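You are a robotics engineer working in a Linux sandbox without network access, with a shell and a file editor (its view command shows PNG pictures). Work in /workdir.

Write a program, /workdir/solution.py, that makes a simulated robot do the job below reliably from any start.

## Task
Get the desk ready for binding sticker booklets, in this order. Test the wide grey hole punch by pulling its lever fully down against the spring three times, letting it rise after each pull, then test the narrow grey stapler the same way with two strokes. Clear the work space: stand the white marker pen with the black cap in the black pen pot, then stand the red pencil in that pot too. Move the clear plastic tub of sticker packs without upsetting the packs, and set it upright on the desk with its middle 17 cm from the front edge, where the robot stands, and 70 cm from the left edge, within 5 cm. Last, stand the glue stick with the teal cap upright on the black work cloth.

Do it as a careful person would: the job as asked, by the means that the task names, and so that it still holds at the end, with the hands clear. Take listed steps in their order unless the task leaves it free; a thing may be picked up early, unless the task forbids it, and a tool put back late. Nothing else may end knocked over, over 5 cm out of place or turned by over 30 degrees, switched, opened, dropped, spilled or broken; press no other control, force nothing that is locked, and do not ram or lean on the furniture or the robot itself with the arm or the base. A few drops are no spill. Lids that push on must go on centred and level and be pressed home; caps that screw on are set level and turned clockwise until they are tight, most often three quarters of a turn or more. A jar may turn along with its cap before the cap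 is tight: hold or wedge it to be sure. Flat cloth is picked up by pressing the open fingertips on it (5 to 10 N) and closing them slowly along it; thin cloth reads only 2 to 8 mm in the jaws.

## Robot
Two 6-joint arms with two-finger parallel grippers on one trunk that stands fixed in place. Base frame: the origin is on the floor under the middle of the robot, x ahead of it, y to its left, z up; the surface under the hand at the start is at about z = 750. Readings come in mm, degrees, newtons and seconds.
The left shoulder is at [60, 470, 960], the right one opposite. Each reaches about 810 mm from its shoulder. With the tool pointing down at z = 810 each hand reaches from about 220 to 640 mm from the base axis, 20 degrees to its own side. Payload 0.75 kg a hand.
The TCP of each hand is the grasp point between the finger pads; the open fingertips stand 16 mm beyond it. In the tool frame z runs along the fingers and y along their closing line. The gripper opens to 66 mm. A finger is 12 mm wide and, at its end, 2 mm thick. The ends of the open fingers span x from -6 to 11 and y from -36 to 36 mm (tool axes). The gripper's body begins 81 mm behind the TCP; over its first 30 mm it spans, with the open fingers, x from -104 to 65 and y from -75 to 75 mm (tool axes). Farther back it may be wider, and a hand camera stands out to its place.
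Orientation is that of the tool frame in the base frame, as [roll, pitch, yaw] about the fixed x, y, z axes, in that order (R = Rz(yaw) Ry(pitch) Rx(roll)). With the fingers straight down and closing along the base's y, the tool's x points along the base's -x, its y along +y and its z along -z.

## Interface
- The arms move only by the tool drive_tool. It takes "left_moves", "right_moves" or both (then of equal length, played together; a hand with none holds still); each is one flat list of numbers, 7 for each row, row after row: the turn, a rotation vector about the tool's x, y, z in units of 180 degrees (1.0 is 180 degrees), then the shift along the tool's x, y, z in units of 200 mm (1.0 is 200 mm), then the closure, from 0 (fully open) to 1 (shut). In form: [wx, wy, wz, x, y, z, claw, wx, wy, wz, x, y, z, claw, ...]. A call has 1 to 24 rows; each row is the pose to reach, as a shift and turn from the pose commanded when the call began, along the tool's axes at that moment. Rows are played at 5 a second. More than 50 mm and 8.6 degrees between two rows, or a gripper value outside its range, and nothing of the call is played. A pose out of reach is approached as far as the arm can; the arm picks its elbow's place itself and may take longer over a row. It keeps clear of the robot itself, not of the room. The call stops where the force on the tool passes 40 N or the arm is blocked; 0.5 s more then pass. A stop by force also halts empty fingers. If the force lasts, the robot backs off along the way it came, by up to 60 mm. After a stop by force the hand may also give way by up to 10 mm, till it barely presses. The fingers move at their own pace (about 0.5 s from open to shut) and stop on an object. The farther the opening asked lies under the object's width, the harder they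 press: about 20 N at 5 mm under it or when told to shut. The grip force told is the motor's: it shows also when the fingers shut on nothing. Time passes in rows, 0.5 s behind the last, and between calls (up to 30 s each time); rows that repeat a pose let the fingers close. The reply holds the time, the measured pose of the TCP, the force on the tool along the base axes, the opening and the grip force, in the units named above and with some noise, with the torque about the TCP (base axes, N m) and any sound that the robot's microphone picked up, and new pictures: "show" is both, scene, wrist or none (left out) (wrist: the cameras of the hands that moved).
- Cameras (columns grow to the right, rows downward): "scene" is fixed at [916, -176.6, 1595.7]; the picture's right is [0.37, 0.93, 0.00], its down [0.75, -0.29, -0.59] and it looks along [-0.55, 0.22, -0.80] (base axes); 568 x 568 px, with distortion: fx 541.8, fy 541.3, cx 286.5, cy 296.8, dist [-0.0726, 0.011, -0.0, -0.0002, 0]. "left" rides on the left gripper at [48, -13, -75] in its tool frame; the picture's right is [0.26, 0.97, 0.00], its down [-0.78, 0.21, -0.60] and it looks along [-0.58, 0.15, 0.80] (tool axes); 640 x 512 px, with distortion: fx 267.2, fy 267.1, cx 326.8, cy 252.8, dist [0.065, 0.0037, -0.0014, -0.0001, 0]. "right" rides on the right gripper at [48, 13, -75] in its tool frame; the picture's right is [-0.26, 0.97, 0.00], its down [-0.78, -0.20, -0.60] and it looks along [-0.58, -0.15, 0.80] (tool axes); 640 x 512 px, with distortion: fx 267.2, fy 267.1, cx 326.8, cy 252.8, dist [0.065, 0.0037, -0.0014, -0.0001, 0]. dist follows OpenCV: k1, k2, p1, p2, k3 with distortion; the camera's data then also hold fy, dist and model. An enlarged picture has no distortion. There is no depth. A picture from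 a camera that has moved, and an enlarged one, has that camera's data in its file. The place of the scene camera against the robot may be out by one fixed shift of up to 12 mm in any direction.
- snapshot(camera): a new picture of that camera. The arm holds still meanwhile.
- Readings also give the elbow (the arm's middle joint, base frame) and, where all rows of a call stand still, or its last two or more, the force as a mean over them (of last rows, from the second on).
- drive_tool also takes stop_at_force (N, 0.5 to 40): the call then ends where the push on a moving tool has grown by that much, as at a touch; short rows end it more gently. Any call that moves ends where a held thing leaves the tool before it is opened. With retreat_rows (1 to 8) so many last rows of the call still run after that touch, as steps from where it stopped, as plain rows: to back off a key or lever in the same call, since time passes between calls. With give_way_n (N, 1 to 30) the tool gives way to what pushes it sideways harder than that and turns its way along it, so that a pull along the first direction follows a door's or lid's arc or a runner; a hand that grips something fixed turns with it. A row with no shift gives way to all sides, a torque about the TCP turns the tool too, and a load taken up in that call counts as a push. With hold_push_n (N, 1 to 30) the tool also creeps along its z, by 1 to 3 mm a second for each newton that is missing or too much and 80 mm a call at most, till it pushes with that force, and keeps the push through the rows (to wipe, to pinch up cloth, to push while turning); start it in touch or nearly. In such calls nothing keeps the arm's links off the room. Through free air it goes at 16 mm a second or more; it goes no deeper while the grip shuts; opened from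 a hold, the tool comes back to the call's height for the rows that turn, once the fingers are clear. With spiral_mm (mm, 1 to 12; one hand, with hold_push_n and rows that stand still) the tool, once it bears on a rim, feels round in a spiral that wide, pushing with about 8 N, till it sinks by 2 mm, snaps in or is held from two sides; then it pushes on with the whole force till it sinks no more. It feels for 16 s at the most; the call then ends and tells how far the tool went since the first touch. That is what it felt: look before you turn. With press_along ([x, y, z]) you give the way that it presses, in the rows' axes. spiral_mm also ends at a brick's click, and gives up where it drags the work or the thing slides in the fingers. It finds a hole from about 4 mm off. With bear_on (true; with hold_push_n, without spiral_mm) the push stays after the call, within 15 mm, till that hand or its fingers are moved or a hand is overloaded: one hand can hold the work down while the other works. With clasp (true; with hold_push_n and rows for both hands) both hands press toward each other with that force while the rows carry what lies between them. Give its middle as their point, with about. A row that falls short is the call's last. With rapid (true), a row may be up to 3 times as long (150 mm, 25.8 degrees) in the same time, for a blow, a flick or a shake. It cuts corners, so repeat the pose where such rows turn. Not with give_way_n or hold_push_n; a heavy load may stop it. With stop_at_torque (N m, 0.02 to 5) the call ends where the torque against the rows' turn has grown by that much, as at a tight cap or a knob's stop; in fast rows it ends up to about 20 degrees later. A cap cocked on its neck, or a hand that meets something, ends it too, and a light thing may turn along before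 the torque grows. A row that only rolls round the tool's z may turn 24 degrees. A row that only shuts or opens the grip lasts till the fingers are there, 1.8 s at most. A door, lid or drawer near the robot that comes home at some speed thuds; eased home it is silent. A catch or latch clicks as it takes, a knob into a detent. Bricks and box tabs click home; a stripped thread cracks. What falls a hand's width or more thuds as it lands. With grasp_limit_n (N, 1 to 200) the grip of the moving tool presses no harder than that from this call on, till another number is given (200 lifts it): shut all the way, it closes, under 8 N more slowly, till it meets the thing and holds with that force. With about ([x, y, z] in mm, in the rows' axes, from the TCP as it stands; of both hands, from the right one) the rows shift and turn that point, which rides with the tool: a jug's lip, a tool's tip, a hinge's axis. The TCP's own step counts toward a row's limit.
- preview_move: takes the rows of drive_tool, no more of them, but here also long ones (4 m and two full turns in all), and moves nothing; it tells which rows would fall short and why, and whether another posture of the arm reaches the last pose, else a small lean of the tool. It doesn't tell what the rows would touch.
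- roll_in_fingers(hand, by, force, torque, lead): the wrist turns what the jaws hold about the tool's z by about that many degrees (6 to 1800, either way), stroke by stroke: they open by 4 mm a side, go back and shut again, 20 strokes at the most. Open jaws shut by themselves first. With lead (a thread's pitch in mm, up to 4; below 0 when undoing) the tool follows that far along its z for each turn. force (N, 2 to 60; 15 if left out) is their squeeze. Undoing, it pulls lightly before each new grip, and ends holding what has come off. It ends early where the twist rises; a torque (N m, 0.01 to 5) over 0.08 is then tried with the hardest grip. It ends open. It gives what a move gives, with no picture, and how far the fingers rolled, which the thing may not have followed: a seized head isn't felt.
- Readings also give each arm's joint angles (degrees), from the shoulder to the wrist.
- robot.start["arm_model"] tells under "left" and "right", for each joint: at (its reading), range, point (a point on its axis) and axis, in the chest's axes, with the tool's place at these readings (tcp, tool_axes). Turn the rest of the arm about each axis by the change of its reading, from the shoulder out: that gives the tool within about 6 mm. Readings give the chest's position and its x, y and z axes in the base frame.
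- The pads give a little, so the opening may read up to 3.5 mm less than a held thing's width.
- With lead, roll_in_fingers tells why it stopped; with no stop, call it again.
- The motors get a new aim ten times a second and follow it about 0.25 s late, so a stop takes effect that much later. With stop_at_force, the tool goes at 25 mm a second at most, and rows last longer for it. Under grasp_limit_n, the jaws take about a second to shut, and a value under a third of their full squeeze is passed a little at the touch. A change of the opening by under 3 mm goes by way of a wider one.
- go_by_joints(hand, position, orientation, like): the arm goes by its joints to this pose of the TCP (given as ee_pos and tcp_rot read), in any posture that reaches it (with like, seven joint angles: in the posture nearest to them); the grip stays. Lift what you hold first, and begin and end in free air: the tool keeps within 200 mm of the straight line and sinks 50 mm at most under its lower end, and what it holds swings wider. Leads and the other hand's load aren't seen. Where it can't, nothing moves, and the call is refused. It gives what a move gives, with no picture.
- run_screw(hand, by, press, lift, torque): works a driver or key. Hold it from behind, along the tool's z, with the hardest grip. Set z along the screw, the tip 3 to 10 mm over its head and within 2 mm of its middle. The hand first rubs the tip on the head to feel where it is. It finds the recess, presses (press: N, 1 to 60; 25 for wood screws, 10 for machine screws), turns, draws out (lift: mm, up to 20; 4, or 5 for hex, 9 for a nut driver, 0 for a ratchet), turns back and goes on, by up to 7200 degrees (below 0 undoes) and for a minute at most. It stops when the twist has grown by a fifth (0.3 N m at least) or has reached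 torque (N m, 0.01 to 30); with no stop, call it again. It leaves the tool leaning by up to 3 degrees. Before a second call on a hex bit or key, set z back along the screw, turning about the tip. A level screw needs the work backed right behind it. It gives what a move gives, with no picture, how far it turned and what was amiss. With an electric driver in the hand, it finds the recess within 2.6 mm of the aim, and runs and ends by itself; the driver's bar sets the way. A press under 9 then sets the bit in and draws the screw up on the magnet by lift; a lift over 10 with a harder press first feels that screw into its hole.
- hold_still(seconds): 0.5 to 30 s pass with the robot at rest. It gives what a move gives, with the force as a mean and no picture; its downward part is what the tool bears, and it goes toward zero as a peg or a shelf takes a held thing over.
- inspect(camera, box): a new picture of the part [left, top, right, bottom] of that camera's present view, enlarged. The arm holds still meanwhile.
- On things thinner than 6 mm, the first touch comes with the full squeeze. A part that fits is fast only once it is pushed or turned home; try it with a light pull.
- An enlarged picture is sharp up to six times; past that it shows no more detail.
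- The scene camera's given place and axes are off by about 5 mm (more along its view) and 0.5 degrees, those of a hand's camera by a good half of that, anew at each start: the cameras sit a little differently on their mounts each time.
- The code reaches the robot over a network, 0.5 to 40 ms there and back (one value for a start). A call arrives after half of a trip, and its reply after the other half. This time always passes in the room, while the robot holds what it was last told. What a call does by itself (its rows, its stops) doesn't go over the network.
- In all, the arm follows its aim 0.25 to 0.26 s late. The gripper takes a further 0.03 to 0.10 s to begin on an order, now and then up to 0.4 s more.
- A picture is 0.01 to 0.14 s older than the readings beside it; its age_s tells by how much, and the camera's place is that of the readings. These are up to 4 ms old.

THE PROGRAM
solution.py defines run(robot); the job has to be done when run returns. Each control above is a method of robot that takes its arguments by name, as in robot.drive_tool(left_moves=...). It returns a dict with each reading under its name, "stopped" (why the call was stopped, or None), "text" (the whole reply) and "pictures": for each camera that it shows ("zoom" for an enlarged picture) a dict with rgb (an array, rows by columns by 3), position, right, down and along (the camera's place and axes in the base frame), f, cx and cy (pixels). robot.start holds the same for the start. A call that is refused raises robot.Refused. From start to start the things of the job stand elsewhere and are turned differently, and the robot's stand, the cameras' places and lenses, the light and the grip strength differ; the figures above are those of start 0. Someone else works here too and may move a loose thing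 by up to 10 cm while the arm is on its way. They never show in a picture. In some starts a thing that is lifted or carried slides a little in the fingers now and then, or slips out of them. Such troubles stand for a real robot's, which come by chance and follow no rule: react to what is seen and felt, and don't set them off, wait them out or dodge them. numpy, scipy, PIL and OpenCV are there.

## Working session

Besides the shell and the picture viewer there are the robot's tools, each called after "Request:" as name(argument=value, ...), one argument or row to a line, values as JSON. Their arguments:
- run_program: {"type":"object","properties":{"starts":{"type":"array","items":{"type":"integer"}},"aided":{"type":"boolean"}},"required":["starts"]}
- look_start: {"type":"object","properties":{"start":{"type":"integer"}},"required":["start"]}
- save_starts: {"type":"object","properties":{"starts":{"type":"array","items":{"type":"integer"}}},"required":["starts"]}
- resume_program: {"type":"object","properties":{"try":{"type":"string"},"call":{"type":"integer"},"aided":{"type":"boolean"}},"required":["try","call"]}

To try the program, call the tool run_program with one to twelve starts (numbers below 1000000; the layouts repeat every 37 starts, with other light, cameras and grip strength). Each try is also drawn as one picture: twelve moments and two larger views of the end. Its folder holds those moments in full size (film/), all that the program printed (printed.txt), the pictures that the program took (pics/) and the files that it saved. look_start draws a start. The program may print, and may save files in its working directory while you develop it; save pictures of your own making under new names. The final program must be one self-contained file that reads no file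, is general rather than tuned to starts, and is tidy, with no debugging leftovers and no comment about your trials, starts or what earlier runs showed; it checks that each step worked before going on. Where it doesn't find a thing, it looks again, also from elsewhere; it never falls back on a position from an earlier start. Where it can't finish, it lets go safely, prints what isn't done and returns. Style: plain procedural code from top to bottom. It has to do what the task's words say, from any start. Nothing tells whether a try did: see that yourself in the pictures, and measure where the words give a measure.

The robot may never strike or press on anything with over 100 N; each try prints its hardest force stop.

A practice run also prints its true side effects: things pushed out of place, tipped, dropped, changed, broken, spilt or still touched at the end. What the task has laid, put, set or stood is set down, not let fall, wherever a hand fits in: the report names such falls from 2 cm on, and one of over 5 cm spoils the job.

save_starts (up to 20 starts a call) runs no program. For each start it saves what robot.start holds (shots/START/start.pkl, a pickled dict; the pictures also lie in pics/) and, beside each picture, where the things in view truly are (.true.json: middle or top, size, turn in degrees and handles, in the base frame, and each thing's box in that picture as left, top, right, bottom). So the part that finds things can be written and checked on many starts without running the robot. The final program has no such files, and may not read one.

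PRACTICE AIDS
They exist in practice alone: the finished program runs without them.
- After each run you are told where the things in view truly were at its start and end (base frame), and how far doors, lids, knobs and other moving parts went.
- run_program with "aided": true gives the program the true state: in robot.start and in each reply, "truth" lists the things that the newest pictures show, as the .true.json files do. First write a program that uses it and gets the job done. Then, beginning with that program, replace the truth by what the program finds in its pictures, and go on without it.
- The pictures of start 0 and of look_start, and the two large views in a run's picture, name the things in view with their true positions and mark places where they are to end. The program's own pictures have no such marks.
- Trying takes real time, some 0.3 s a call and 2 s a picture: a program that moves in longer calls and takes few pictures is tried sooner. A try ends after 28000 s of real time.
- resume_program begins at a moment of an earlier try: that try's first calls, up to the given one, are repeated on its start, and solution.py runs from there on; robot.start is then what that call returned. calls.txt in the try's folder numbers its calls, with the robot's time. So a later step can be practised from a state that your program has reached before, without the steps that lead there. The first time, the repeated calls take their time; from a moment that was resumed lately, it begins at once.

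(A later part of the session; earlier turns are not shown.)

```bash
cd /workdir/dev; cat parts/10_geometry* parts/20_clearance*
```

```text
"""Get the desk ready for binding sticker booklets.

The arms' readings and the cameras' places are first calibrated against each other by the grain of the desk.
Every thing is then found by fitting a small colour model to the pictures, just before it is handled, and every
step is checked before the next one begins. Lengths are in mm, angles in degrees, poses are 4 x 4 matrices.
"""
from functools import partial
from itertools import product

import cv2
import numpy as np
from scipy.ndimage import grey_erosion, uniform_filter1d
from scipy.optimize import least_squares
from scipy.spatial.transform import Rotation

DESK = 750.0
UP = np.array([0.0, 0.0, 1.0])
SIDE = {"left": -1, "right": 1}
OTHER = {"left": "right", "right": "left"}
UPPER_ARM = np.array([60.0, 0.0, 300.0])
FOREARM = 300.0
HAND_LENGTH = 199.6
FULL_OPENING = 66.0
JOINT_LOW = np.array([-120, -95, 8, -168, 10, -169])
JOINT_HIGH = np.array([120, 65, 168, 168, 120, 169])
STRETCHED = 58.0


# ------------------------------------------------------------------------------------------------ geometry

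def turn_y(angle):
    c, s = np.cos(np.radians(angle)), np.sin(np.radians(angle))
    return np.array([[c, 0, s], [0, 1, 0], [-s, 0, c]])


def turn_z(angle):
    c, s = np.cos(np.radians(angle)), np.sin(np.radians(angle))
    return np.array([[c, -s, 0], [s, c, 0], [0, 0, 1]])


def frame(position=(0, 0, 0), axes=np.eye(3)):
    pose = np.eye(4)
    pose[:3, :3], pose[:3, 3] = axes, position
    return pose


def twist(six):
    """The pose given by a rotation vector and a shift."""
    return frame(six[3:], cv2.Rodrigues(np.radians(six[:3]))[0])


def shifted(pose, shift):
    return frame(shift) @ pose


def place(pose, points):
    return np.asarray(points, float) @ pose[:3, :3].T + pose[:3, 3]


def unit(vector):
    return vector / np.maximum(np.linalg.norm(vector, axis=-1, keepdims=True), 1e-9)


def heading(vector):
    return np.degrees(np.arctan2(vector[1], vector[0]))


def angle_between(a, b):
    return np.degrees(np.arccos(np.clip(unit(a) @ unit(b), -1, 1)))


def difference(a, b):
    """The rotation vector and the shift that lead from pose a to pose b, along the axes of a."""
    step = np.linalg.inv(a) @ b
    return Rotation.from_matrix(step[:3, :3]).as_rotvec(degrees=True), step[:3, 3]


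def between(a, b, shift_step, turn_step):
    """Evenly spaced poses on the straight way from a (left out) to b."""
    turn, shift = difference(a, b)
    count = int(max(np.linalg.norm(shift) / shift_step, np.linalg.norm(turn) / turn_step)) + 1
    return [a @ twist(np.r_[turn, shift] * k / count) for k in range(1, count + 1)]


def pointing(azimuth, lean, roll):
    """Tool axes with the fingers leaning from straight down toward the azimuth."""
    return turn_z(azimuth) @ turn_y(180 - lean) @ turn_z(roll)


def shoulder(hand):
    return np.array([60.0, -470.0 * SIDE[hand], 960.0])


def elbow(hand, joints):
    return shoulder(hand) + turn_z(SIDE[hand] * joints[0]) @ turn_y(joints[1]) @ UPPER_ARM


def tool_at(hand, joints):
    side = SIDE[hand]
    forearm = turn_z(side * joints[0]) @ turn_y(joints[1] + joints[2])
    axes = forearm @ turn_z(side * joints[3]) @ turn_y(joints[4]) @ turn_z(side * joints[5])
    return frame(elbow(hand, joints) + FOREARM * forearm[:, 2] + HAND_LENGTH * axes[:, 2], axes)


def solve_joints(hand, pose):
    """The elbow-up joint angles for a tool pose; a pose out of reach gives a stretched arm."""
    side, upper = SIDE[hand], np.linalg.norm(UPPER_ARM)
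    wrist = pose[:3, 3] - HAND_LENGTH * pose[:3, 2] - shoulder(hand)
    reach = np.clip(np.linalg.norm(wrist), 20, upper + FOREARM - 1e-6)
    bend = np.degrees(np.arccos((reach ** 2 - upper ** 2 - FOREARM ** 2) / (2 * upper * FOREARM)))
    rise = np.degrees(np.arccos((reach ** 2 + upper ** 2 - FOREARM ** 2) / (2 * upper * reach)))
    pitch = heading([wrist[2], np.hypot(wrist[0], wrist[1])]) - rise
    crank = heading(UPPER_ARM[[2, 0]])
    rest = (turn_z(heading(wrist)) @ turn_y(pitch + bend)).T @ pose[:3, :3]
    return np.array([side * heading(wrist), pitch - crank, bend + crank, side * heading(rest[:2, 2]),
                     np.degrees(np.arccos(np.clip(rest[2, 2], -1, 1))), side * heading([-rest[2, 0], rest[2, 1]])])


def reach_joints(hand, pose):
    """The joint angles for a pose that lies well within the arm's range, or None."""
    joints = solve_joints(hand, pose)
    usable = (joints > JOINT_LOW).all() and (joints < JOINT_HIGH).all() and joints[2] > 28
    return joints if usable else None


def straight_way(hand, poses, step=20.0):
    """The joint angles along straight lines through the poses, or None where the arm cannot follow them."""
    way = [solve_joints(hand, poses[0])]
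    for a, b in zip(poses, poses[1:]):
        for pose in between(a, b, step, step / 4):
            joints = reach_joints(hand, pose)
            if joints is None or np.abs(joints - way[-1]).max() > 30:
                return None
            way.append(joints)
    return way


def joint_way(a, b):
    count = int(np.abs((b - a) / [3, 3, 3, 6, 6, 7]).max()) + 1
    return [a + (b - a) * k / count for k in range(count + 1)]


# ----------------------------------------------------------------------------------------------- clearance

# Spheres (x, y, z, radius) in the tool's frame. A finger's y counts outward from its pad.
FINGER_BALLS = np.array([[2.5 + side * spread, radius, 16 - depth, radius] for side in (-1, 1)
                         for depth, radius, spread in ((2.5, 2.5, 6), (8, 3.5, 5), (15, 5, 5), (24, 7, 5.5),
                                                       (35, 9.5, 6), (49, 12.5, 7), (68, 15, 8))])
HAND_BALLS = np.array([[x, y, -96, 20] for x in (-12, 12) for y in (-56, -28, 0, 28, 56)]
                      + [[50, 13, -86, 15], [50, -13, -86, 15], [28, 0, -108, 18], [-45, 0, -110, 24],
                         [-86, 10, -114, 27], [-86, -10, -114, 27], [0, 0, -130, 36], [0, 0, -165, 32],
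                         [0, 0, -200, 34]], float)
# Upright blocks: x, y, yaw, half length, half width, rounding added all round, height of the top.
ROBOT_BLOCKS = np.array([(0, 0, 0, 165, 592, 0, 835), (60, 470, 0, 0, 0, 85, 985), (60, -470, 0, 0, 0, 85, 985)])
UNSURVEYED = (620, 100, 0, 210, 500, 0, DESK + 180)


def carry_balls(pose, balls):
    return np.c_[place(pose, balls[:, :3]), balls[:, 3]]


def finger_balls(opening):
    one = FINGER_BALLS + [0, opening / 2, 0, 0]
    return np.r_[one, one * [1, -1, 1, 1]]


def rod_balls(a, b, radius):
    count = int(np.linalg.norm(np.subtract(b, a)) / radius / 1.5) + 2
    return np.c_[np.linspace(a, b, count), np.full(count, radius)]


def arm_balls(hand, joints, opening):
    """Spheres round the fingers, the hand and the forearm."""
    pose = tool_at(hand, joints)
    forearm = rod_balls(pose[:3, 3] - HAND_LENGTH * pose[:3, 2], elbow(hand, joints), 36)
    return np.r_[carry_balls(pose, np.r_[finger_balls(opening), HAND_BALLS]), forearm]


def block_gaps(balls, blocks):
    """How far each sphere stays from the nearest block."""
    x, y, yaw, length, width, rounding, top = np.array(blocks, float).T[:, :, None]
    dx, dy, c, s = balls[:, 0] - x, balls[:, 1] - y, np.cos(np.radians(yaw)), np.sin(np.radians(yaw))
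    aside = np.hypot(np.maximum(np.abs(c * dx + s * dy) - length, 0), np.maximum(np.abs(c * dy - s * dx) - width, 0))
    aside, above = aside - rounding, balls[:, 2] - top
    outside = np.hypot(np.maximum(aside, 0), np.maximum(above, 0)) + np.minimum(np.maximum(aside, above), 0)
    return outside.min(0) - balls[:, 3]


def ball_gap(a, b):
    return (np.linalg.norm(a[:, None, :3] - b[None, :, :3], axis=-1) - a[:, None, 3] - b[None, :, 3]).min()


def blocks_but(job, *names):
    """The robot's stand and the things on the desk as last seen, without the named ones."""
    things = [thing["block"] for name, thing in job["things"].items() if name not in names]
    return [*(ROBOT_BLOCKS + job["berth"] * np.array([0, 0, 0, 0, 0, 1, 1])), *job["keep_out"], *things]


def way_gaps(job, hand, way, load=None):
    """The clearance of the arm and its load from the desk, the things and the other arm along a way."""
    other = arm_balls(OTHER[hand], true_joints(job, OTHER[hand]), FULL_OPENING) + [0, 0, 0, 20]
    blocks, gaps = blocks_but(job), []
    for joints in way:
        balls = arm_balls(hand, joints, opening_of(job, hand))
        if load is not None:
            balls = np.r_[balls, carry_balls(tool_at(hand, joints), load)]
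        gaps.append(min(block_gaps(balls, blocks).min(), (balls[:, 2] - balls[:, 3]).min() - DESK,
                        ball_gap(balls, other)))
    return np.array(gaps)
```

```bash
cd /workdir/dev; cat parts/30_motion* parts/40_pictures*
```

```text
# -------------------------------------------------------------------------------------------------- motion

STICTION = np.array([0.1, 0.75, 0.3, 0.12, 0.2, 0.22])
SOFTNESS = np.array([0.2, 0.2, 0.2, 0.65, 0.65, 0.65])  # degrees that each joint yields to one newton metre
TOUCH = 13.0  # newtons: more than friction alone shows while the tool goes down


def new_job(robot):
    job = {"robot": robot, "reading": robot.start, "things": {}, "scene_error": np.zeros(6), "wood": {},
           "last_view": {}, "grip": None, "keep_out": [UNSURVEYED], "berth": 8.0, "tub_front": np.array([-1.0, 0, 0]),
           "strokes": {}, "potted": {}}
    for hand in SIDE:
        job[hand] = {"aim": read_pose(job, hand), "closure": 0.0, "direction": np.zeros(6),
                     "lag": {1: -STICTION, -1: STICTION}, "weight": 0.0,
                     "offsets": np.zeros(6), "mount_error": np.zeros(6), "base_error": np.zeros(3)}
    return job


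def read_pose(job, hand):
    axes = Rotation.from_euler("xyz", job["reading"][hand + "_tcp_rot"], degrees=True).as_matrix()
    return frame(job["reading"][hand + "_ee_pos"], axes)


def read_joints(job, hand):
    return solve_joints(hand, read_pose(job, hand))


def as_true(job, hand, joints):
    """The joint angles of a faultless arm that would stand where this arm does when it reads these."""
    return solve_joints(hand, shifted(tool_at(hand, joints + job[hand]["offsets"]), job[hand]["base_error"]))


def as_read(job, hand, joints):
    return solve_joints(hand, shifted(tool_at(hand, joints), -job[hand]["base_error"])) - job[hand]["offsets"]


def true_joints(job, hand):
    return as_true(job, hand, read_joints(job, hand))


def true_pose(job, hand):
    return tool_at(hand, true_joints(job, hand))


def opening_of(job, hand):
    return job["reading"][hand + "_gripper_width"]


def play(job, hand, aims, **options):
    """Command these tool poses, in rows and calls of the allowed size. Gives why it was stopped, or None."""
    arm = job[hand]
    poses = [pose for a, b in zip([arm["aim"]] + aims, aims) for pose in between(a, b, 48, 8.3)]
    calls = -(-len(poses) // 24)
    for part in np.array_split(np.array(poses), calls):
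        rows = []
        for pose in part:
            turn, shift = difference(arm["aim"], pose)
            rows += [*(turn / 180), *(shift / 200), arm["closure"]]
        job["reading"] = job["robot"].drive_tool(**{hand + "_moves": [float(v) for v in rows]}, **options)
        arm["aim"] = part[-1]
        if job["reading"]["stopped"]:
            arm["aim"], arm["direction"] = read_pose(job, hand), np.zeros(6)
            arm["lag"] = {1: -STICTION, -1: STICTION}
            return job["reading"]["stopped"]
        if "out of reach" in job["reading"]["text"]:
            lag = np.where(arm["direction"] > 0, arm["lag"][1], arm["lag"][-1])
            arm["aim"] = tool_at(hand, read_joints(job, hand) - lag)
            job["berth"] = job["berth"] + 5 * ("robot's body" in job["reading"]["text"])
            return "out of reach"
    return None


def yielding(hand, joints):
    """How far the joints give way to one newton that pushes the tool up."""
    rises = [tool_at(hand, joints + step)[2, 3] - tool_at(hand, joints)[2, 3] for step in np.eye(6)]
    return SOFTNESS * np.degrees(rises) / 1000


def follow(job, hand, way, learn=True, push=0.0, **options):
    """Drive along true joint angles, aiming each joint ahead by the lag that friction gives it in its direction.

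    The aim also leads by what it takes to bear the weight in the hand, and to end up pressing down with the push.
    """
    arm = job[hand]
    before = read_joints(job, hand)
    way = np.array([as_read(job, hand, joints) for joints in way])
    way = np.r_[way[:-1], [0.3 * way[-2] + 0.7 * way[-1]], way[-1:]]
    leads = [(arm["weight"] - push * k / (len(way) - 1)) * yielding(hand, joints) for k, joints in enumerate(way)]
    lag, aims = before - solve_joints(hand, arm["aim"]) + leads[0], []
    for k in range(1, len(way)):
        step = way[k] - way[k - 1]
        arm["direction"] = np.where(np.abs(step) > 0.012, np.sign(step), arm["direction"])
        lag = np.where(np.abs(step) > 0.012, np.where(step > 0, arm["lag"][1], arm["lag"][-1]), lag)
        if k == 1:
            aims.append(way[0] - lag + leads[0])
        aims.append(way[k] - lag + leads[k])
    stopped = play(job, hand, [tool_at(hand, joints) for joints in aims + aims[-1:]], **options)
    if learn and not stopped:
        now = read_joints(job, hand)
        stuck = (np.abs(now - before) < 0.03) & (np.abs(way[-1] - now) > 0.08)
        seen = np.clip(now - aims[-1] + leads[-1] - 0.12 * stuck * arm["direction"], -3.5, 3.5)
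        lags = {sign: np.where(arm["direction"] == sign, seen, arm["lag"][sign]) for sign in (1, -1)}
        width = np.clip(lags[-1] - lags[1], 0.5 * STICTION, 2.8 * STICTION + 0.2)
        arm["lag"] = {1: np.where(arm["direction"] < 0, lags[-1] - width, lags[1]),
                      -1: np.where(arm["direction"] < 0, lags[-1], lags[1] + width)}
    return stopped


def settle(job, hand, goal, within):
    """Correct the tool until it truly lies this near the goal. It gives up where something holds the tool back."""
    lag, last_miss = job[hand]["lag"], np.inf
    for _ in range(6):
        turn, miss = (np.linalg.norm(part) for part in difference(true_pose(job, hand), goal))
        if miss < within and turn < within / 2:
            return
        held_back = miss > max(7, 0.8 * last_miss) or bearing(job, hand) > TOUCH
        if held_back or follow(job, hand, [true_joints(job, hand), solve_joints(hand, goal)]):
            job[hand]["lag"] = lag
            return
        last_miss = miss


def move(job, hand, goal, within=None, step=20.0, **options):
    """Move the tool along a straight line."""
    way = straight_way(hand, [true_pose(job, hand), goal], step)
    if way is None:
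        way = joint_way(true_joints(job, hand), solve_joints(hand, goal))
    stopped = follow(job, hand, way, **options)
    if within and not stopped:
        settle(job, hand, goal, within)
    return stopped


def above(hand, pose, height):
    """The joint angles for the pose raised by this much, drawn in toward the shoulder as far as need be."""
    inward = unit((shoulder(hand) - pose[:3, 3]) * [1, 1, 0])
    for back in range(0, int(height) + 1, 20):
        joints = reach_joints(hand, shifted(pose, height * UP + back * inward))
        if joints is not None:
            return joints
    return solve_joints(hand, pose)


def travel(job, hand, goal, load=None, within=None):
    """Go to a pose through free air, as low as keeps the arm and its load clear of everything."""
    start, end, best = true_joints(job, hand), solve_joints(hand, goal), None
    heights = (0, 40, 90, 150, 220, 300)
    for first, last in sorted(((a, b) for a in heights for b in heights), key=sum):
        corners = [start, above(hand, tool_at(hand, start), first), above(hand, goal, last), end]
        way = [start] + [q for a, b in zip(corners, corners[1:]) if np.abs(a - b).max() > 1e-3
                         for q in joint_way(a, b)[1:]] + [end]
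        gaps = way_gaps(job, hand, way, load)
        along = np.r_[0, np.cumsum(np.abs(np.diff(way, axis=0)).max(1))]
        wanted = np.minimum(30, np.minimum(gaps[0] - 3 + along / 2, gaps[-1] - 3 + (along[-1] - along) / 2))
        shortfall = (wanted - gaps).max()
        if best is None or shortfall < best[0]:
            best = shortfall, way[:-1] if len(way) > 2 else way
        if shortfall <= 0:
            break
    if best[0] > 22:
        raise RuntimeError(f"the {hand} arm has no clear way")
    if follow(job, hand, best[1]):
        raise RuntimeError(f"the {hand} arm was stopped on its way")
    if within:
        settle(job, hand, goal, within)


def bearing(job, hand):
    """The upward force on the tool, with the joints' friction in it."""
    return job["reading"][hand + "_ft_force"][2]


def ease_off(job, hand):
    """Where the tool presses down harder than a touch, raise its aim by as much."""
    if bearing(job, hand) > TOUCH:
        aim = solve_joints(hand, job[hand]["aim"])
        play(job, hand, [tool_at(hand, aim + (bearing(job, hand) - TOUCH + 3) * yielding(hand, aim))] * 2)


def touch_down(job, hand, goal):
    """Lower the tool in short steps until it is at the goal or bears on something."""
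    for pose in between(true_pose(job, hand), goal, 7, 5):
        if bearing(job, hand) > TOUCH or move(job, hand, pose, step=3.0, learn=False):
            break
    ease_off(job, hand)


def set_fingers(job, hand, opening):
    """Open or shut the fingers; a stop halts them, so they are then told again."""
    job[hand]["closure"] = float(np.clip(1 - opening / FULL_OPENING, 0, 1))
    if play(job, hand, [job[hand]["aim"]] * 3):
        play(job, hand, [job[hand]["aim"]] * 3)


# ------------------------------------------------------------------------------------------------ pictures

WOOD_TINT = np.array([0.29, 0.36])


def eye_pose(job, view):
    """The calibrated pose of the camera that took a picture."""
    if view["camera"] == "scene":
        return view["told_eye"] @ twist(job["scene_error"])
    hand, arm = view["camera"], job[view["camera"]]
    mount = np.linalg.inv(tool_at(hand, view["joints"][hand])) @ view["told_eye"]
    tool = shifted(tool_at(hand, view["joints"][hand] + arm["offsets"]), arm["base_error"])
    return tool @ mount @ twist(arm["mount_error"])


def make_view(job, camera, picture):
    view = {"camera": camera, "rgb": np.asarray(picture["rgb"]),
            "lens": np.array([[picture["f"], 0, picture["cx"]], [0, picture.get("fy", picture["f"]), picture["cy"]],
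                              [0, 0, 1]]),
            "dist": np.array(picture.get("dist", np.zeros(5)), float),
            "told_eye": frame(picture["position"], Rotation.from_matrix(
                np.transpose([picture["right"], picture["down"], picture["along"]])).as_matrix()),
            "joints": {hand: read_joints(job, hand) for hand in SIDE},
            "openings": {hand: opening_of(job, hand) for hand in SIDE}}
    view["eye"] = eye_pose(job, view)
    view["colours"] = colour_maps(job, view)
    view["open"] = unblocked(job, view)
    return view


def look(job, camera):
    view = make_view(job, camera, job["robot"].snapshot(camera=camera)["pictures"][camera])
    job["last_view"][camera] = view
    return view


def zoom(job, camera, point, radius):
    """An enlarged picture of the surroundings of a point; None if the camera does not see it."""
    last = job["last_view"][camera]
    height, width = last["rgb"].shape[:2]
    (u, v), depth = project(last, point), (point - last["eye"][:3, 3]) @ last["eye"][:3, 2]
    if depth < 50 or not (0 < u < width and 0 < v < height):
        return None
    half = int(np.clip(last["lens"][0, 0] * radius / depth, height / 12, height / 2 - 2))
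    u, v = int(np.clip(u, half, width - half)), int(np.clip(v, half, height - half))
    reply = job["robot"].inspect(camera=camera, box=[u - half, v - half, u + half, v + half])
    return make_view(job, camera, reply["pictures"]["zoom"])


def project(view, points):
    """The pixels of points in the base frame; points behind the camera fall far outside the picture."""
    x, y, z = np.moveaxis((np.asarray(points, float) - view["eye"][:3, 3]) @ view["eye"][:3, :3], -1, 0)
    k1, k2, p1, p2, _ = view["dist"]
    ahead = z > 0.35 * np.hypot(x, y)
    x, y = x / np.where(ahead, z, 1e9), y / np.where(ahead, z, 1e9)
    r2 = x * x + y * y
    scale = 1 + k1 * r2 + k2 * r2 * r2
    u = view["lens"][0, 0] * (x * scale + 2 * p1 * x * y + p2 * (r2 + 2 * x * x)) + view["lens"][0, 2]
    v = view["lens"][1, 1] * (y * scale + p1 * (r2 + 2 * y * y) + 2 * p2 * x * y) + view["lens"][1, 2]
    return np.where(ahead[..., None], np.stack([u, v], -1), -9999)


def sample(image, pixels):
    grid = np.float32(pixels if pixels.ndim == 3 else pixels[None])
    values = cv2.remap(image, grid[..., 0], grid[..., 1], cv2.INTER_LINEAR)
    return values if pixels.ndim == 3 else values[0]


def level_grid(xs, ys, z):
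    return np.stack(np.broadcast_arrays(xs[:, None], ys[None, :], z), -1).astype(float)


def ramp(values, low, high):
    return np.clip((values - low) / (high - low), 0, 1)


def colour_maps(job, view):
    """How much each pixel is of each colour, judged against the desk's wood in the same picture."""
    logs = np.log(cv2.GaussianBlur(np.float32(view["rgb"]), (0, 0), 0.6) + 6)
    a, b, level = logs[..., 0] - logs[..., 1], logs[..., 1] - logs[..., 2], logs.mean(-1)
    wood = job["wood"].get(view["camera"], np.r_[WOOD_TINT, 4.6])
    for spread in (0.17, 0.1):
        like = (np.abs(a - wood[0]) < spread) & (np.abs(b - wood[1]) < spread)
        if like.mean() > 0.05:
            wood = np.array([np.median(a[like]), np.median(b[like]), np.median(level[like])])
    job["wood"][view["camera"]] = wood
    a, b, level = a - wood[0], b - wood[1], level - wood[2]
    greyness = -(a * WOOD_TINT[0] + b * WOOD_TINT[1]) / (WOOD_TINT @ WOOD_TINT)
    redness = (a * WOOD_TINT[1] - b * WOOD_TINT[0]) / np.linalg.norm(WOOD_TINT)
    grey = ramp(greyness, 0.45, 0.8) * ramp(greyness, 1.7, 1.35) * ramp(np.abs(redness), 0.25, 0.15)
    maps = {"wood": ramp(greyness, 0.7, 0.35) * ramp(greyness, -0.8, -0.5) * ramp(np.abs(redness), 0.2, 0.1),
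            "light": grey * ramp(level, -0.15, 0.25), "white": grey * ramp(level, 0.2, 0.65),
            "dark": np.maximum(grey * ramp(level, 0.0, -0.4), ramp(level, -0.9, -1.3)),
            "red": ramp(redness, 0.12, 0.35) * ramp(greyness, 0.9, 0.6), "level": level,
            "bright": ramp(level, -0.1, 1.0) * ramp(greyness, 0.3, 0.7),
            "teal": ramp(a, -0.55, -0.85) * ramp(np.abs(b + 0.36), 0.3, 0.18), "blue": ramp(b, -0.6, -0.85),
            "green": ramp(a, -0.4, -0.55) * ramp(b, -0.2, 0), "yellow": ramp(b, 0.3, 0.6) * ramp(a, -0.4, -0.25)}
    return {name: np.float32(image) for name, image in {**maps, "logs": logs}.items()}


def unblocked(job, view):
    """1 where a picture shows neither the arms nor the camera's own fingers."""
    mask = np.ones(view["rgb"].shape[:2], np.float32)
    for hand in SIDE:
        joints, opening = as_true(job, hand, view["joints"][hand]), view["openings"][hand]
        if hand == view["camera"]:
            wedge = np.array([[x * half, opening / 2 + y, z] for x in (-1, 1) for z, half, reach in
                              ((19, 9, 6), (-20, 14, 26), (-38, 18, 60), (-72, 24, 70)) for y in (-3, reach)])
            for sign in (-1, 1):
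                rays = place(np.linalg.inv(view["eye"]) @ tool_at(hand, joints), wedge * [1, sign, 1])
                pixels = rays[:, :2] / np.maximum(rays[:, 2:], 2) * view["lens"][0, 0] + view["lens"][:2, 2]
                cv2.fillConvexPoly(mask, cv2.convexHull(np.int32(np.clip(pixels, -2e4, 2e4))), 0)
        else:
            balls = np.r_[arm_balls(hand, joints, opening), rod_balls(shoulder(hand), elbow(hand, joints), 36)]
            depths = (balls[:, :3] - view["eye"][:3, 3]) @ view["eye"][:3, 2]
            for pixel, radius, depth in zip(project(view, balls[:, :3]), balls[:, 3], depths):
                if pixel[0] > -9000:
                    cv2.circle(mask, np.int32(pixel), int(view["lens"][0, 0] * (1.2 * radius + 2) / depth), 0, -1)
    return mask


def gather(views, colour, points):
    """The mean colour value of points over the views that show them, and how many views do."""
    total, count = 0, 0
    for view in views:
        pixels = project(view, points)
        shown = sample(view["open"], pixels)
        total, count = total + shown * sample(view["colours"][colour], pixels), count + shown
    return total / np.maximum(count, 1), count


# --------------------------------------------------------------------------------------------- calibration

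GRAIN_STEP = 1.5
GRAIN_XS, GRAIN_YS = np.arange(80, 900, GRAIN_STEP), np.arange(-850, 950, GRAIN_STEP)


def grain(view):
    """The desk's grain seen from above, and where the picture shows it."""
    pixels = project(view, level_grid(GRAIN_XS, GRAIN_YS, DESK))
    wood = cv2.erode(np.float32(sample(view["colours"]["wood"] * view["open"], pixels) > 0.7), np.ones((3, 3)))
    level = sample(view["colours"]["level"], pixels)
    mean = cv2.GaussianBlur(level * wood, (0, 0), 4) / (cv2.GaussianBlur(wood, (0, 0), 4) + 1e-3)
    return cv2.GaussianBlur(np.clip(level - mean, -0.15, 0.15) * wood, (0, 0), 0.7), wood


def sight_lines(view, points):
    return unit(place(np.linalg.inv(view["eye"]), points))


def match_grain(scene, view, reach):
    """Pairs of sight lines, of the scene camera and of a hand's camera, to the same spots of the grain."""
    (known, known_wood), (seen, seen_wood), half = grain(scene), grain(view), 14
    margin, size = half + reach, (2 * half + 1, 2 * half + 1)
    usable = (cv2.blur(seen_wood, size) > 0.85) & (cv2.blur(known_wood, size) > 0.5)
    spots = np.argwhere(usable[margin:-margin - 1:9, margin:-margin - 1:9]) * 9 + margin
    pairs = []
    for i, j in np.random.default_rng(0).permutation(spots)[:150]:
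        fit = cv2.matchTemplate(known[i - margin:i + margin + 1, j - margin:j + margin + 1],
                                seen[i - half:i + half + 1, j - half:j + half + 1], cv2.TM_CCOEFF_NORMED)
        _, peak, _, (c, r) = cv2.minMaxLoc(fit)
        if peak > 0.65 and 0 < r < 2 * reach and 0 < c < 2 * reach:
            low, high = np.array([fit[r - 1, c], fit[r, c - 1]]), np.array([fit[r + 1, c], fit[r, c + 1]])
            shift = np.array([r, c]) - reach + 0.5 * (low - high) / (low - 2 * peak + high - 1e-9)
            spot = np.array([GRAIN_XS[i], GRAIN_YS[j], DESK])
            pairs.append([spot + np.r_[shift * GRAIN_STEP, 0], spot])
    pairs = np.reshape(pairs, (-1, 2, 3))
    return sight_lines(scene, pairs[:, 0]), sight_lines(view, pairs[:, 1])


def set_errors(job, errors):
    job["scene_error"] = errors[:6]
    for hand, own in zip(SIDE, np.split(errors[6:], 2)):
        job[hand]["offsets"], job[hand]["mount_error"], job[hand]["base_error"] = np.split(own, [6, 12])


def mismatch(job, scene, view, pairs):
    """By how many thousandths of a radian the hand camera's sight lines miss the spots."""
    eye = eye_pose(job, scene)
    rays = pairs[0] @ eye[:3, :3].T
    spots = eye[:3, 3] + rays * (DESK - eye[2, 3]) / rays[:, 2:]
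    return 1000 * (unit(place(np.linalg.inv(eye_pose(job, view)), spots)) - pairs[1])


def calibrate(job, scene, views):
    """Fit the joints' offsets and the cameras' errors so that all pictures agree on the desk's grain."""
    spread = np.r_[0.5, 0.5, 0.5, 11, 11, 11,
                   np.tile([1, 0.5, 0.6, 3.5, 2, 2.5, 0.3, 0.3, 0.3, 2.5, 2.5, 3.5, 4, 4, 3], 2)]

    def residuals(errors, matches, scale):
        set_errors(job, errors * spread)
        misses = [mismatch(job, scene, view, pairs) / scale for view, pairs in matches]
        return np.concatenate([(miss / (1 + (miss ** 2).sum(1, keepdims=True)) ** 0.42).ravel() * 0.5
                               for miss in misses] + [errors])

    errors = np.zeros(len(spread))
    for reach, scales in ((45, (60, 15, 5)), (12, (8, 2.5)), (4, (2,))):
        matches = [(view, match_grain(scene, view, reach)) for view in views]
        for scale in scales:
            errors = least_squares(residuals, errors, args=(matches, scale), max_nfev=25, ftol=1e-4).x
        set_errors(job, errors * spread)
        for view in [scene] + views:
            view["eye"] = eye_pose(job, view)
    for view in [scene] + views:
        view["open"] = unblocked(job, view)
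    agreed = [view["camera"] for view, pairs in matches
              if (np.linalg.norm(mismatch(job, scene, view, pairs), axis=1) < 5).sum() >= 15]
    return all(agreed.count(hand) >= 3 for hand in SIDE)
```

```bash
cd /workdir/dev; cat parts/50_finding* parts/55_survey* parts/60_levers*
```

```text
# ------------------------------------------------------------------------------------------ finding things

WORK_SPACE = (470, 0), (300, 660)


def sleeve(start, end, radius, count=6, around=8):
    """Points on a cylinder round the x axis."""
    angles = np.arange(count * around) * 2 * np.pi * (1 + 1 / (count * around)) / around
    return np.c_[np.linspace(start, end, len(angles)), radius * np.cos(angles), radius * np.sin(angles)]


def flanks(start, end, radius):
    xs = np.arange(start, end, 4.0)
    return np.c_[xs, np.full(len(xs), radius)]


def outline(length, width, rounding, z, count=48):
    """Points round a level rectangle with these half sides, widened all round by the rounding."""
    angles = np.radians(np.arange(0, 360, 5) + 2.5)
    ways = np.c_[np.cos(angles), np.sin(angles)]
    corners = np.sign(ways) * [length, width] + rounding * ways
    corners = np.r_[corners, corners[:1]]
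    along = np.r_[0, np.cumsum(np.linalg.norm(np.diff(corners, axis=0), axis=1))]
    spots = np.linspace(0, along[-1], count, endpoint=False)
    return np.c_[np.interp(spots, along, corners[:, 0]), np.interp(spots, along, corners[:, 1]), np.full(count, z)]


def sloped(points, rise):
    return points + points[:, :1] * rise * UP


def resting(height, yaws):
    return [frame((0, 0, DESK + height), turn_z(yaw)) for yaw in yaws]


# A look is a list of (colour, weight, points in the thing's own frame). Rods lie along their x axis, and the
# levers rise toward +x. A footprint is the half length, half width, rounding and height of the thing as an obstacle.
KINDS = {
    "hole punch": {
        "look": [("light", 0.8, sloped(outline(39, 47, 4, 52, 40), 0.38)),
                 ("light", 0.2, sloped(outline(15, 22, 6, 56, 12), 0.38)),
                 ("light", -0.8, sloped(outline(47, 55, 5, 52, 40), 0.38)),
                 ("wood", -0.3, outline(42, 47, 6, 6, 32)), ("wood", 0.3, outline(48, 53, 10, 3, 32))],
        "rests": resting(0, range(0, 360, 10)), "footprint": (46, 51, 7, 76), "least": 0.6,
        "handle": (37, 0, 72), "stroke": 18.5},
    "stapler": {
        "look": [("light", 1.0, sleeve(-70, 56, 9, 5) @ turn_y(-6).T + [0, 0, 47]),
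                 ("light", -0.6, sleeve(-70, 56, 24, 5) @ turn_y(-6).T + [0, 0, 47]),
                 ("light", -0.2, np.r_[sleeve(-92, -80, 8, 1), sleeve(66, 78, 8, 1)] @ turn_y(-6).T + [0, 0, 47]),
                 ("wood", -0.3, outline(66, 10, 6, 5, 32)), ("wood", 0.3, outline(70, 14, 12, 3, 32))],
        "rests": resting(0, range(0, 360, 6)), "footprint": (66, 10, 10, 60), "least": 0.55,
        "handle": (40, 0, 58), "stroke": 14.5},
    "marker": {
        "look": [("white", 0.7, sleeve(-15, 58, 5)), ("white", -0.5, sleeve(-15, 58, 14)),
                 ("white", -0.3, np.r_[sleeve(-32, -19, 4, 2), sleeve(62, 75, 4, 2)]),
                 ("dark", 0.45, np.r_[sleeve(-65, -20, 6, 4), sleeve(62, 66, 6, 1)]),
                 ("dark", -0.3, np.r_[sleeve(-65, -20, 14, 4), sleeve(-76, -70, 5, 1), sleeve(70, 76, 5, 1)])],
        "rests": resting(9, range(0, 360, 6)), "footprint": (60, 0, 10, 19), "least": 0.45,
        "length": 135.0, "radius": 9.0, "insets": {1: 8, -1: 10}, "tip_height": 1.0, "best_lean": 55, "good_grip": 60,
        "flanks": np.r_[flanks(-63, -20, 8.8), flanks(-15, 64, 8.3)],
        "held_look": [("dark", 0.6, np.r_[sleeve(-65, -20, 6, 4), sleeve(62, 66, 6, 1)]),
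                      ("dark", -0.3, np.r_[sleeve(-65, -20, 14, 4), sleeve(-80, -72, 5, 1), sleeve(72, 80, 5, 1)]),
                      ("dark", -0.2, np.r_[sleeve(-13, -5, 5, 2), sleeve(48, 56, 5, 2)]),
                      ("wood", -0.4, sleeve(-15, 58, 5)), ("light", 0.2, sleeve(-15, 58, 5))]},
    "pencil": {
        "look": [("red", 1.0, sleeve(-67, 62, 2)), ("red", -0.6, sleeve(-67, 62, 7)),
                 ("red", -0.3, np.r_[sleeve(-84, -71, 1.5, 2), sleeve(65, 75, 1.5, 2)]),
                 ("wood", -0.15, sleeve(65, 85, 2, 2)), ("wood", 0.15, sleeve(-92, -72, 2, 2))],
        "rests": resting(4, range(0, 360, 3)), "footprint": (82, 0, 5, 9), "least": 0.52,
        "length": 172.0, "radius": 4.0, "insets": {1: 16, -1: 27}, "tip_height": -1.0, "best_lean": 42, "good_grip": 33,
        "flanks": flanks(-67, 62, 3.7)},
    "glue stick": {
        "look": [("teal", 0.7, sleeve(10, 44, 8)), ("teal", -0.4, sleeve(10, 44, 19)),
                 ("teal", -0.2, np.r_[sleeve(-20, -4, 4, 2), sleeve(56, 70, 4, 2)]),
                 ("light", 0.3, sleeve(-46, 0, 8)), ("light", -0.15, sleeve(-46, 0, 19))],
        "rests": [frame((0, 0, DESK + 48.5), turn_y(-90))] + resting(12.5, range(0, 360, 10)),
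        "footprint": (37, 0, 13, 26), "least": 0.35,
        "length": 97.0, "radius": 12.5, "insets": {1: 22}, "tip_height": 2.0, "best_lean": 45, "good_grip": 30},
    "pen pot": {
        "look": [("dark", 0.5, np.r_[outline(0, 0, 36, 4, 24), outline(0, 0, 22, 4, 12)]),
                 ("dark", -0.5, outline(0, 0, 46, 3)), ("wood", -0.3, outline(0, 0, 38, 4)),
                 ("wood", 0.3, outline(0, 0, 46, 3)), ("wood", -0.8, outline(0, 0, 40, 96)),
                 ("wood", 0.8, outline(0, 0, 46, 96))],
        "rests": resting(0, [0]), "footprint": (0, 0, 45, 176), "least": 0.48},
    "tub": {
        "look": [("bright", 1.5, outline(89, 53.5, 19, 65, 80)), ("bright", -0.75, outline(89, 53.5, 25, 65, 80)),
                 ("bright", -0.75, outline(89, 53.5, 13, 65, 80)),
                 ("wood", -0.3, outline(80, 45, 15, 62)), ("wood", 0.3, outline(89, 53.5, 30, 62))],
        "rests": resting(0, range(0, 180, 3)), "footprint": (89, 53.5, 21, 72), "least": 0.35},
    "desk corner": {
        "look": [("wood", 1.0, np.array([[x, -y, 0] for a in range(15, 135, 10) for x, y in ((a, 8), (8, a))])),
                 ("wood", -1.0, np.array([[x, -y, 0] for a in range(-5, 135, 10) for x, y in ((a, -8), (-8, a))]))],
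        "rests": resting(0, [0]), "least": 0.72},
}


def likeness(views, look_of, poses):
    """How well the pictures show this look at each of the poses."""
    total = 0
    for colour, weight, points in look_of:
        placed = np.einsum("nij,kj->nki", poses[:, :3, :3], points) + poses[:, None, :3, 3]
        values, counts = gather(views, colour, placed)
        total = total + weight * values.mean(1) / np.maximum(np.minimum(counts, 1).mean(1), 0.6)
    return total


def sharpness(views, flanks, poses):
    """How clearly the colour changes across the outline of a rod, given as rows of x and radius, at each pose."""
    axis, total, count = poses[:, None, :3, 0], 0, 0
    middles = poses[:, None, :3, 3] + flanks[:, :1] * axis
    for view in views:
        across = unit(np.cross(axis, middles - view["eye"][:3, 3]))
        for side in (across, -across):
            inner, outer = (project(view, middles + (flanks[:, 1:] + step) * side) for step in (-0.9, 0.9))
            change = sample(view["colours"]["logs"], inner) - sample(view["colours"]["logs"], outer)
            shown = sample(view["open"], outer)
            total = total + (shown * np.tanh(np.linalg.norm(change, axis=-1) / 0.6)).sum(1)
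            count = count + shown.sum(1)
    return total / np.maximum(count, len(flanks))


def refine(worth, pose, spread, rounds=7):
    """Move a pose to where it is worth most. The spread is a turn and a shift along the base's axes."""
    chance, mean, spread = np.random.default_rng(0), np.zeros(6), np.array(spread, float)

    def varied(steps):
        poses = np.tile(pose, (len(steps), 1, 1))
        poses[:, :3, :3] = Rotation.from_rotvec(steps[:, :3], degrees=True).as_matrix() @ pose[:3, :3]
        poses[:, :3, 3] += steps[:, 3:]
        return poses

    for _ in range(rounds):
        steps = mean + spread * chance.standard_normal((60 * np.count_nonzero(spread), 6))
        best = steps[np.argsort(-worth(varied(steps)))[:len(steps) // 9]]
        mean, spread = best.mean(0), 0.75 * best.std(0) + 0.25 * spread
    return varied(mean[None])[0], worth(varied(mean[None]))[0]


def settle_on_desk(views, kind, pose):
    turning = 3.0 if len(kind["rests"]) > 1 and not stands(pose) else 0.0
    return refine(partial(likeness, views, kind["look"]), pose, (0, 0, turning, 4, 4, 0))


def search(views, kind, middle, half):
    """A few rough resting poses, within a rectangle of the desk, at which the pictures may show a thing."""
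    step, border = 3.0, 48
    xs, ys = (np.arange(m - h - border * step, m + h + border * step, step) for m, h in zip(middle, half))
    inner, layers, best, rests = (slice(border, -border),) * 2, {}, -9.0, 0
    for k, rest in enumerate(kind["rests"]):
        total = np.zeros((len(xs) - 2 * border, len(ys) - 2 * border), np.float32)
        for colour, weight, points in kind["look"]:
            for i, j, level in np.round(place(rest, points) / [step, step, 2 * step]).astype(int):
                if (colour, level) not in layers:
                    layers[colour, level] = gather(views, colour, level_grid(xs, ys, level * 2 * step))[0]
                total += weight / len(points) * layers[colour, level][border + i:i - border or None,
                                                                      border + j:j - border or None]
        best, rests = np.maximum(best, total), np.where(total > best, k, rests)
    found = []
    for _ in range(3):
        i, j = np.unravel_index(best.argmax(), best.shape)
        found.append(shifted(kind["rests"][rests[i, j]], [xs[i + border], ys[j + border], 0]))
        best[max(i - 6, 0):i + 7, max(j - 6, 0):j + 7] = -9
    return found


def best_fit(views, kind, middle, half, rough_views=None, before=None):
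    """The resting pose at which the pictures show a thing, or None. A pose near the one before is preferred."""
    def worth(pose, fit):
        if before is None:
            return fit
        turn, shift = difference(before, pose)
        return fit - 0.08 * (np.linalg.norm(shift) > 12) - 0.12 * (np.linalg.norm(turn) > 100 and "length" in kind)

    guesses = search(rough_views or views, kind, middle, half) + ([] if before is None else [before])
    fits = [settle_on_desk(views, kind, pose) for pose in guesses]
    pose, fit = max(fits, key=lambda found: worth(*found))
    TRACE("fit", [n for n in KINDS if KINDS[n] is kind], pose[:3, 3], round(heading(pose[:2, 0])), [round(float(f), 2) for _, f in fits])
    return pose if fit > kind["least"] else None


def stands(pose):
    return pose[2, 0] > 0.7


def note(job, name, pose):
    """Remember where a thing rests. The tub's y axis is kept toward the wall that faced the robot at first."""
    kind = KINDS[name]
    if name == "tub":
        pose = pose if pose[:3, 1] @ job["tub_front"] > 0 else pose @ frame(axes=turn_z(180))
        job["tub_front"] = pose[:3, 1]
    *shape, height = (0, 0, kind["radius"], kind["length"]) if stands(pose) else kind["footprint"]
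    job["things"][name] = {"pose": pose, "block": (*pose[:2, 3], heading(pose[:2, 0]), *shape, DESK + height)}


def spot(job, name, views, rough_views=None):
    """Search the pictures for a thing, round its last place or else all over the work space, and note where it is."""
    before = where(job, name) if name in job["things"] else None
    area = WORK_SPACE if before is None else (before[:2, 3], (125, 125))
    pose = best_fit(views, KINDS[name], *area, rough_views, before)
    if pose is not None:
        note(job, name, pose)
    return pose is not None


def where(job, name):
    return job["things"][name]["pose"]


# -------------------------------------------------------------------------------------------------- survey

PARKED = {"left": frame((280, 625, 1050), pointing(35, 0, 0)), "right": frame((280, -625, 1050), pointing(-35, 0, 0))}
LOOKOUTS = {
    "left": [((330, 470, 1040), (80, 55, 155)), ((520, 330, 1060), (0, 45, 165)), ((470, 60, 1040), (-45, 40, 155)),
             ((330, 330, 980), (-30, 10, 110)), ((340, 130, 1000), (-45, 20, 0)), ((330, 330, 980), (0, 0, 0)),
             ((380, 200, 1000), (0, 10, -100))],
    "right": [((350, -330, 980), (0, 0, -90)), ((400, -300, 1000), (10, 20, 0)), ((300, -200, 960), (50, 0, 0)),
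              ((330, -120, 980), (45, 10, 100)), ((380, -150, 1030), (70, 55, 160)), ((480, -300, 1040), (20, 45, 150))]}
CORNER_LOOKOUTS = [((380, 200, 1000), (0, 10, -100)), ((330, 400, 1000), (10, 15, -80)), ((300, 600, 1000), (20, 15, -80))]
ON_DESK = ["hole punch", "stapler", "marker", "pencil", "pen pot", "tub", "glue stick"]


def park(job, *hands):
    for hand in hands:
        if np.linalg.norm(difference(true_pose(job, hand), PARKED[hand])[1]) > 30:
            travel(job, hand, PARKED[hand])


def look_round(job, rise=0):
    """A scene picture with the arms out of the way, and the pictures that the hands take on a round each."""
    job["keep_out"].append(UNSURVEYED)
    try:
        park(job, *SIDE)
        views = [look(job, "scene")]
        for hand in SIDE:
            set_fingers(job, hand, FULL_OPENING)
            for position, orientation in LOOKOUTS[hand]:
                travel(job, hand, frame(position + rise * UP, pointing(*orientation)))
                views.append(look(job, hand))
            park(job, hand)
    finally:
        job["keep_out"].pop()
    return views


def find_tub_goal(job, views):
    """Where the tub is to stand, measured from the front left corner of the desk."""
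    outward = [view for view in views if view["camera"] == "left" and view["eye"][1, 2] > 0.4]
    corner = best_fit(outward, KINDS["desk corner"], (150, 900), (200, 330)) if outward else None
    for position, orientation in CORNER_LOOKOUTS:
        if corner is None:
            travel(job, "left", frame(position, pointing(*orientation)))
            corner = best_fit([look(job, "left")], KINDS["desk corner"], (150, 900), (200, 330))
    if corner is None:
        raise RuntimeError("the desk's edges were not found")
    return corner[:3, 3] + [170, -700, 0]


def survey(job):
    """Calibrate the arms and the cameras, find the things and measure the desk."""
    views = look_round(job)
    if not calibrate(job, views[0], views[1:]):
        views += look_round(job, 30)[1:]
        if not calibrate(job, views[0], views[1:]):
            raise RuntimeError("the cameras could not be calibrated")
    job["things"] = {}
    for name in ON_DESK:
        if not spot(job, name, views, rough_views=views[:1]) and not spot(job, name, views):
            find_again(job, name)
    behind_tub = where(job, "tub") @ frame((0, -185, 0))
    job["keep_out"] = [(*behind_tub[:2, 3], heading(behind_tub[:2, 0]), 220, 100, 0, DESK + 110)]
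    job["tub_goal"] = find_tub_goal(job, views)


def find_again(job, name):
    """Look for a thing all over the work space: from the scene camera, then from the hands."""
    job["things"].pop(name, None)
    park(job, *SIDE)
    scene = look(job, "scene")
    if not spot(job, name, [scene]) and not spot(job, name, look_round(job, 15)):
        raise RuntimeError(f"the {name} was not found")


def refresh(job):
    """Take the hands out of the way and note where the things stand now, as far as the scene camera shows them."""
    park(job, *SIDE)
    scene = look(job, "scene")
    for name in list(job["things"]):
        pose, fit = settle_on_desk([scene], KINDS[name], where(job, name))
        if fit < KINDS[name]["least"] or np.linalg.norm(pose[:3, 3] - where(job, name)[:3, 3]) > 10:
            spot(job, name, [view for view in [zoom(job, "scene", pose[:3, 3], 220)] if view is not None] or [scene])


def close_views(job, hand, point, radius):
    return [view for view in (look(job, hand), zoom(job, "scene", point, radius)) if view is not None]


def same_place(a, b):
    turn, shift = difference(a, b)
    return np.linalg.norm(shift) < 9 and np.linalg.norm(turn) < 7


def approach(job, name, plan, height):
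    """Hover over a thing and look, until it lies where it was expected. Gives the hand and its pose at the thing."""
    if name not in job["things"]:
        find_again(job, name)
    for _ in range(6):
        before = where(job, name)
        hand, pose = plan(job, name)
        park(job, OTHER[hand])
        if opening_of(job, hand) < FULL_OPENING - 5:
            set_fingers(job, hand, FULL_OPENING)
        travel(job, hand, tool_at(hand, above(hand, pose, height)))
        if not spot(job, name, close_views(job, hand, before[:3, 3], 170)):
            find_again(job, name)
            continue
        if same_place(before, where(job, name)):
            return hand, where(job, name) @ np.linalg.inv(before) @ pose
    raise RuntimeError(f"the {name} does not stay in its place")


def last_look(job, name, hand):
    """Make sure, just before a thing is touched, that it is not to be seen somewhere else."""
    before = where(job, name)
    spot(job, name, close_views(job, hand, before[:3, 3], 170))
    TRACE("last look", name, difference(before, where(job, name)))
    if not same_place(before, where(job, name)):
        raise RuntimeError(f"the {name} has been moved")
    note(job, name, before)


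def room_at(job, hand, pose, opening, *ignored):
    """How far the hand stays from the desk (but for its fingers) and the things; very little if out of reach."""
    joints = reach_joints(hand, pose)
    if joints is None:
        return -99.0
    balls, fingers = arm_balls(hand, joints, opening), 2 * len(FINGER_BALLS)
    return min(block_gaps(balls, blocks_but(job, *ignored)).min(), (balls[fingers:, 2] - balls[fingers:, 3]).min() - DESK)


def ease(hand, pose):
    """How many degrees the joints stay from their limits and from a stretch at which friction reads as a push."""
    joints = solve_joints(hand, pose)
    return min((joints - JOINT_LOW).min(), (JOINT_HIGH - joints).min(), joints[2] - STRETCHED)


# -------------------------------------------------------------------------------------------------- levers

def plan_press(job, name):
    """A hand and its pose with the shut fingertips on the lever's handle."""
    handle, options = place(where(job, name), KINDS[name]["handle"]), []
    for hand in SIDE:
        away = handle - shoulder(hand)
        for lean in (0, 12, 24):
            for turn in (0, 90, 180, 270):
                axes = pointing(heading(away), lean, heading(away) - heading(where(job, name)[:2, 0]) + turn)
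                pose = frame(handle - 16 * axes[:, 2], axes)
                room = min(room_at(job, hand, shifted(pose, rise * UP), 0, name) for rise in (-25, 40))
                worth = min(room, 20) + min(ease(hand, pose), 30) / 2 - lean - np.linalg.norm(away) / 20 + 3 * (turn % 180 > 0)
                options.append((worth, room, hand, pose))
    _, room, hand, pose = max(options, key=lambda option: option[0])
    if room < 0:
        raise RuntimeError(f"no hand gets at the {name}")
    return hand, pose


def stroke(job, hand, touch, full):
    """Press a lever down until it goes no farther, and let it rise. True if it went its full way against a stop."""
    def depth():
        return touch[2, 3] - true_pose(job, hand)[2, 3]

    move(job, hand, shifted(touch, 6 * UP), within=2.0)
    stopped, at_stop = move(job, hand, shifted(touch, (1 - full) * UP), step=4.0, learn=False, push=11.0), False
    for _ in range(6):
        if stopped or at_stop or depth() > full + 9:
            break
        before, aim = depth(), solve_joints(hand, job[hand]["aim"])
        stopped = play(job, hand, [tool_at(hand, aim - 5.0 * yielding(hand, aim))] * 3)
        force = job["reading"][hand + "_ft_force"][2]
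        TRACE("press", depth(), force, true_pose(job, hand)[:3, 3] - touch[:3, 3], job["reading"][hand + "_ft_force"], stopped)
        at_stop = depth() - before < 0.9 and force > 22
    reached = depth()
    let_up(job, hand, shifted(touch, 18 * UP))
    return (at_stop or bool(stopped)) and abs(reached - full) < 8


def let_up(job, hand, goal):
    """Take the push off without a jerk, and rise to the goal."""
    arm = job[hand]
    play(job, hand, [tool_at(hand, read_joints(job, hand))] * 2)
    arm["direction"] = np.zeros(6)
    move(job, hand, goal, step=8.0, learn=False)


def test_lever(job, name, strokes):
    """Work a lever until it has been fully down so many times in all."""
    counts = job["strokes"]
    if counts.setdefault(name, 0) < strokes:
        hand, touch = approach(job, name, plan_press, 70)
        move(job, hand, shifted(touch, 18 * UP))
        last_look(job, name, hand)
        set_fingers(job, hand, 0)
        while counts[name] < strokes and stroke(job, hand, touch, KINDS[name]["stroke"]):
            counts[name] += 1
        move(job, hand, tool_at(hand, above(hand, touch, 70)))
    if counts[name] < strokes:
        raise RuntimeError(f"the {name} did not go fully down")
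```

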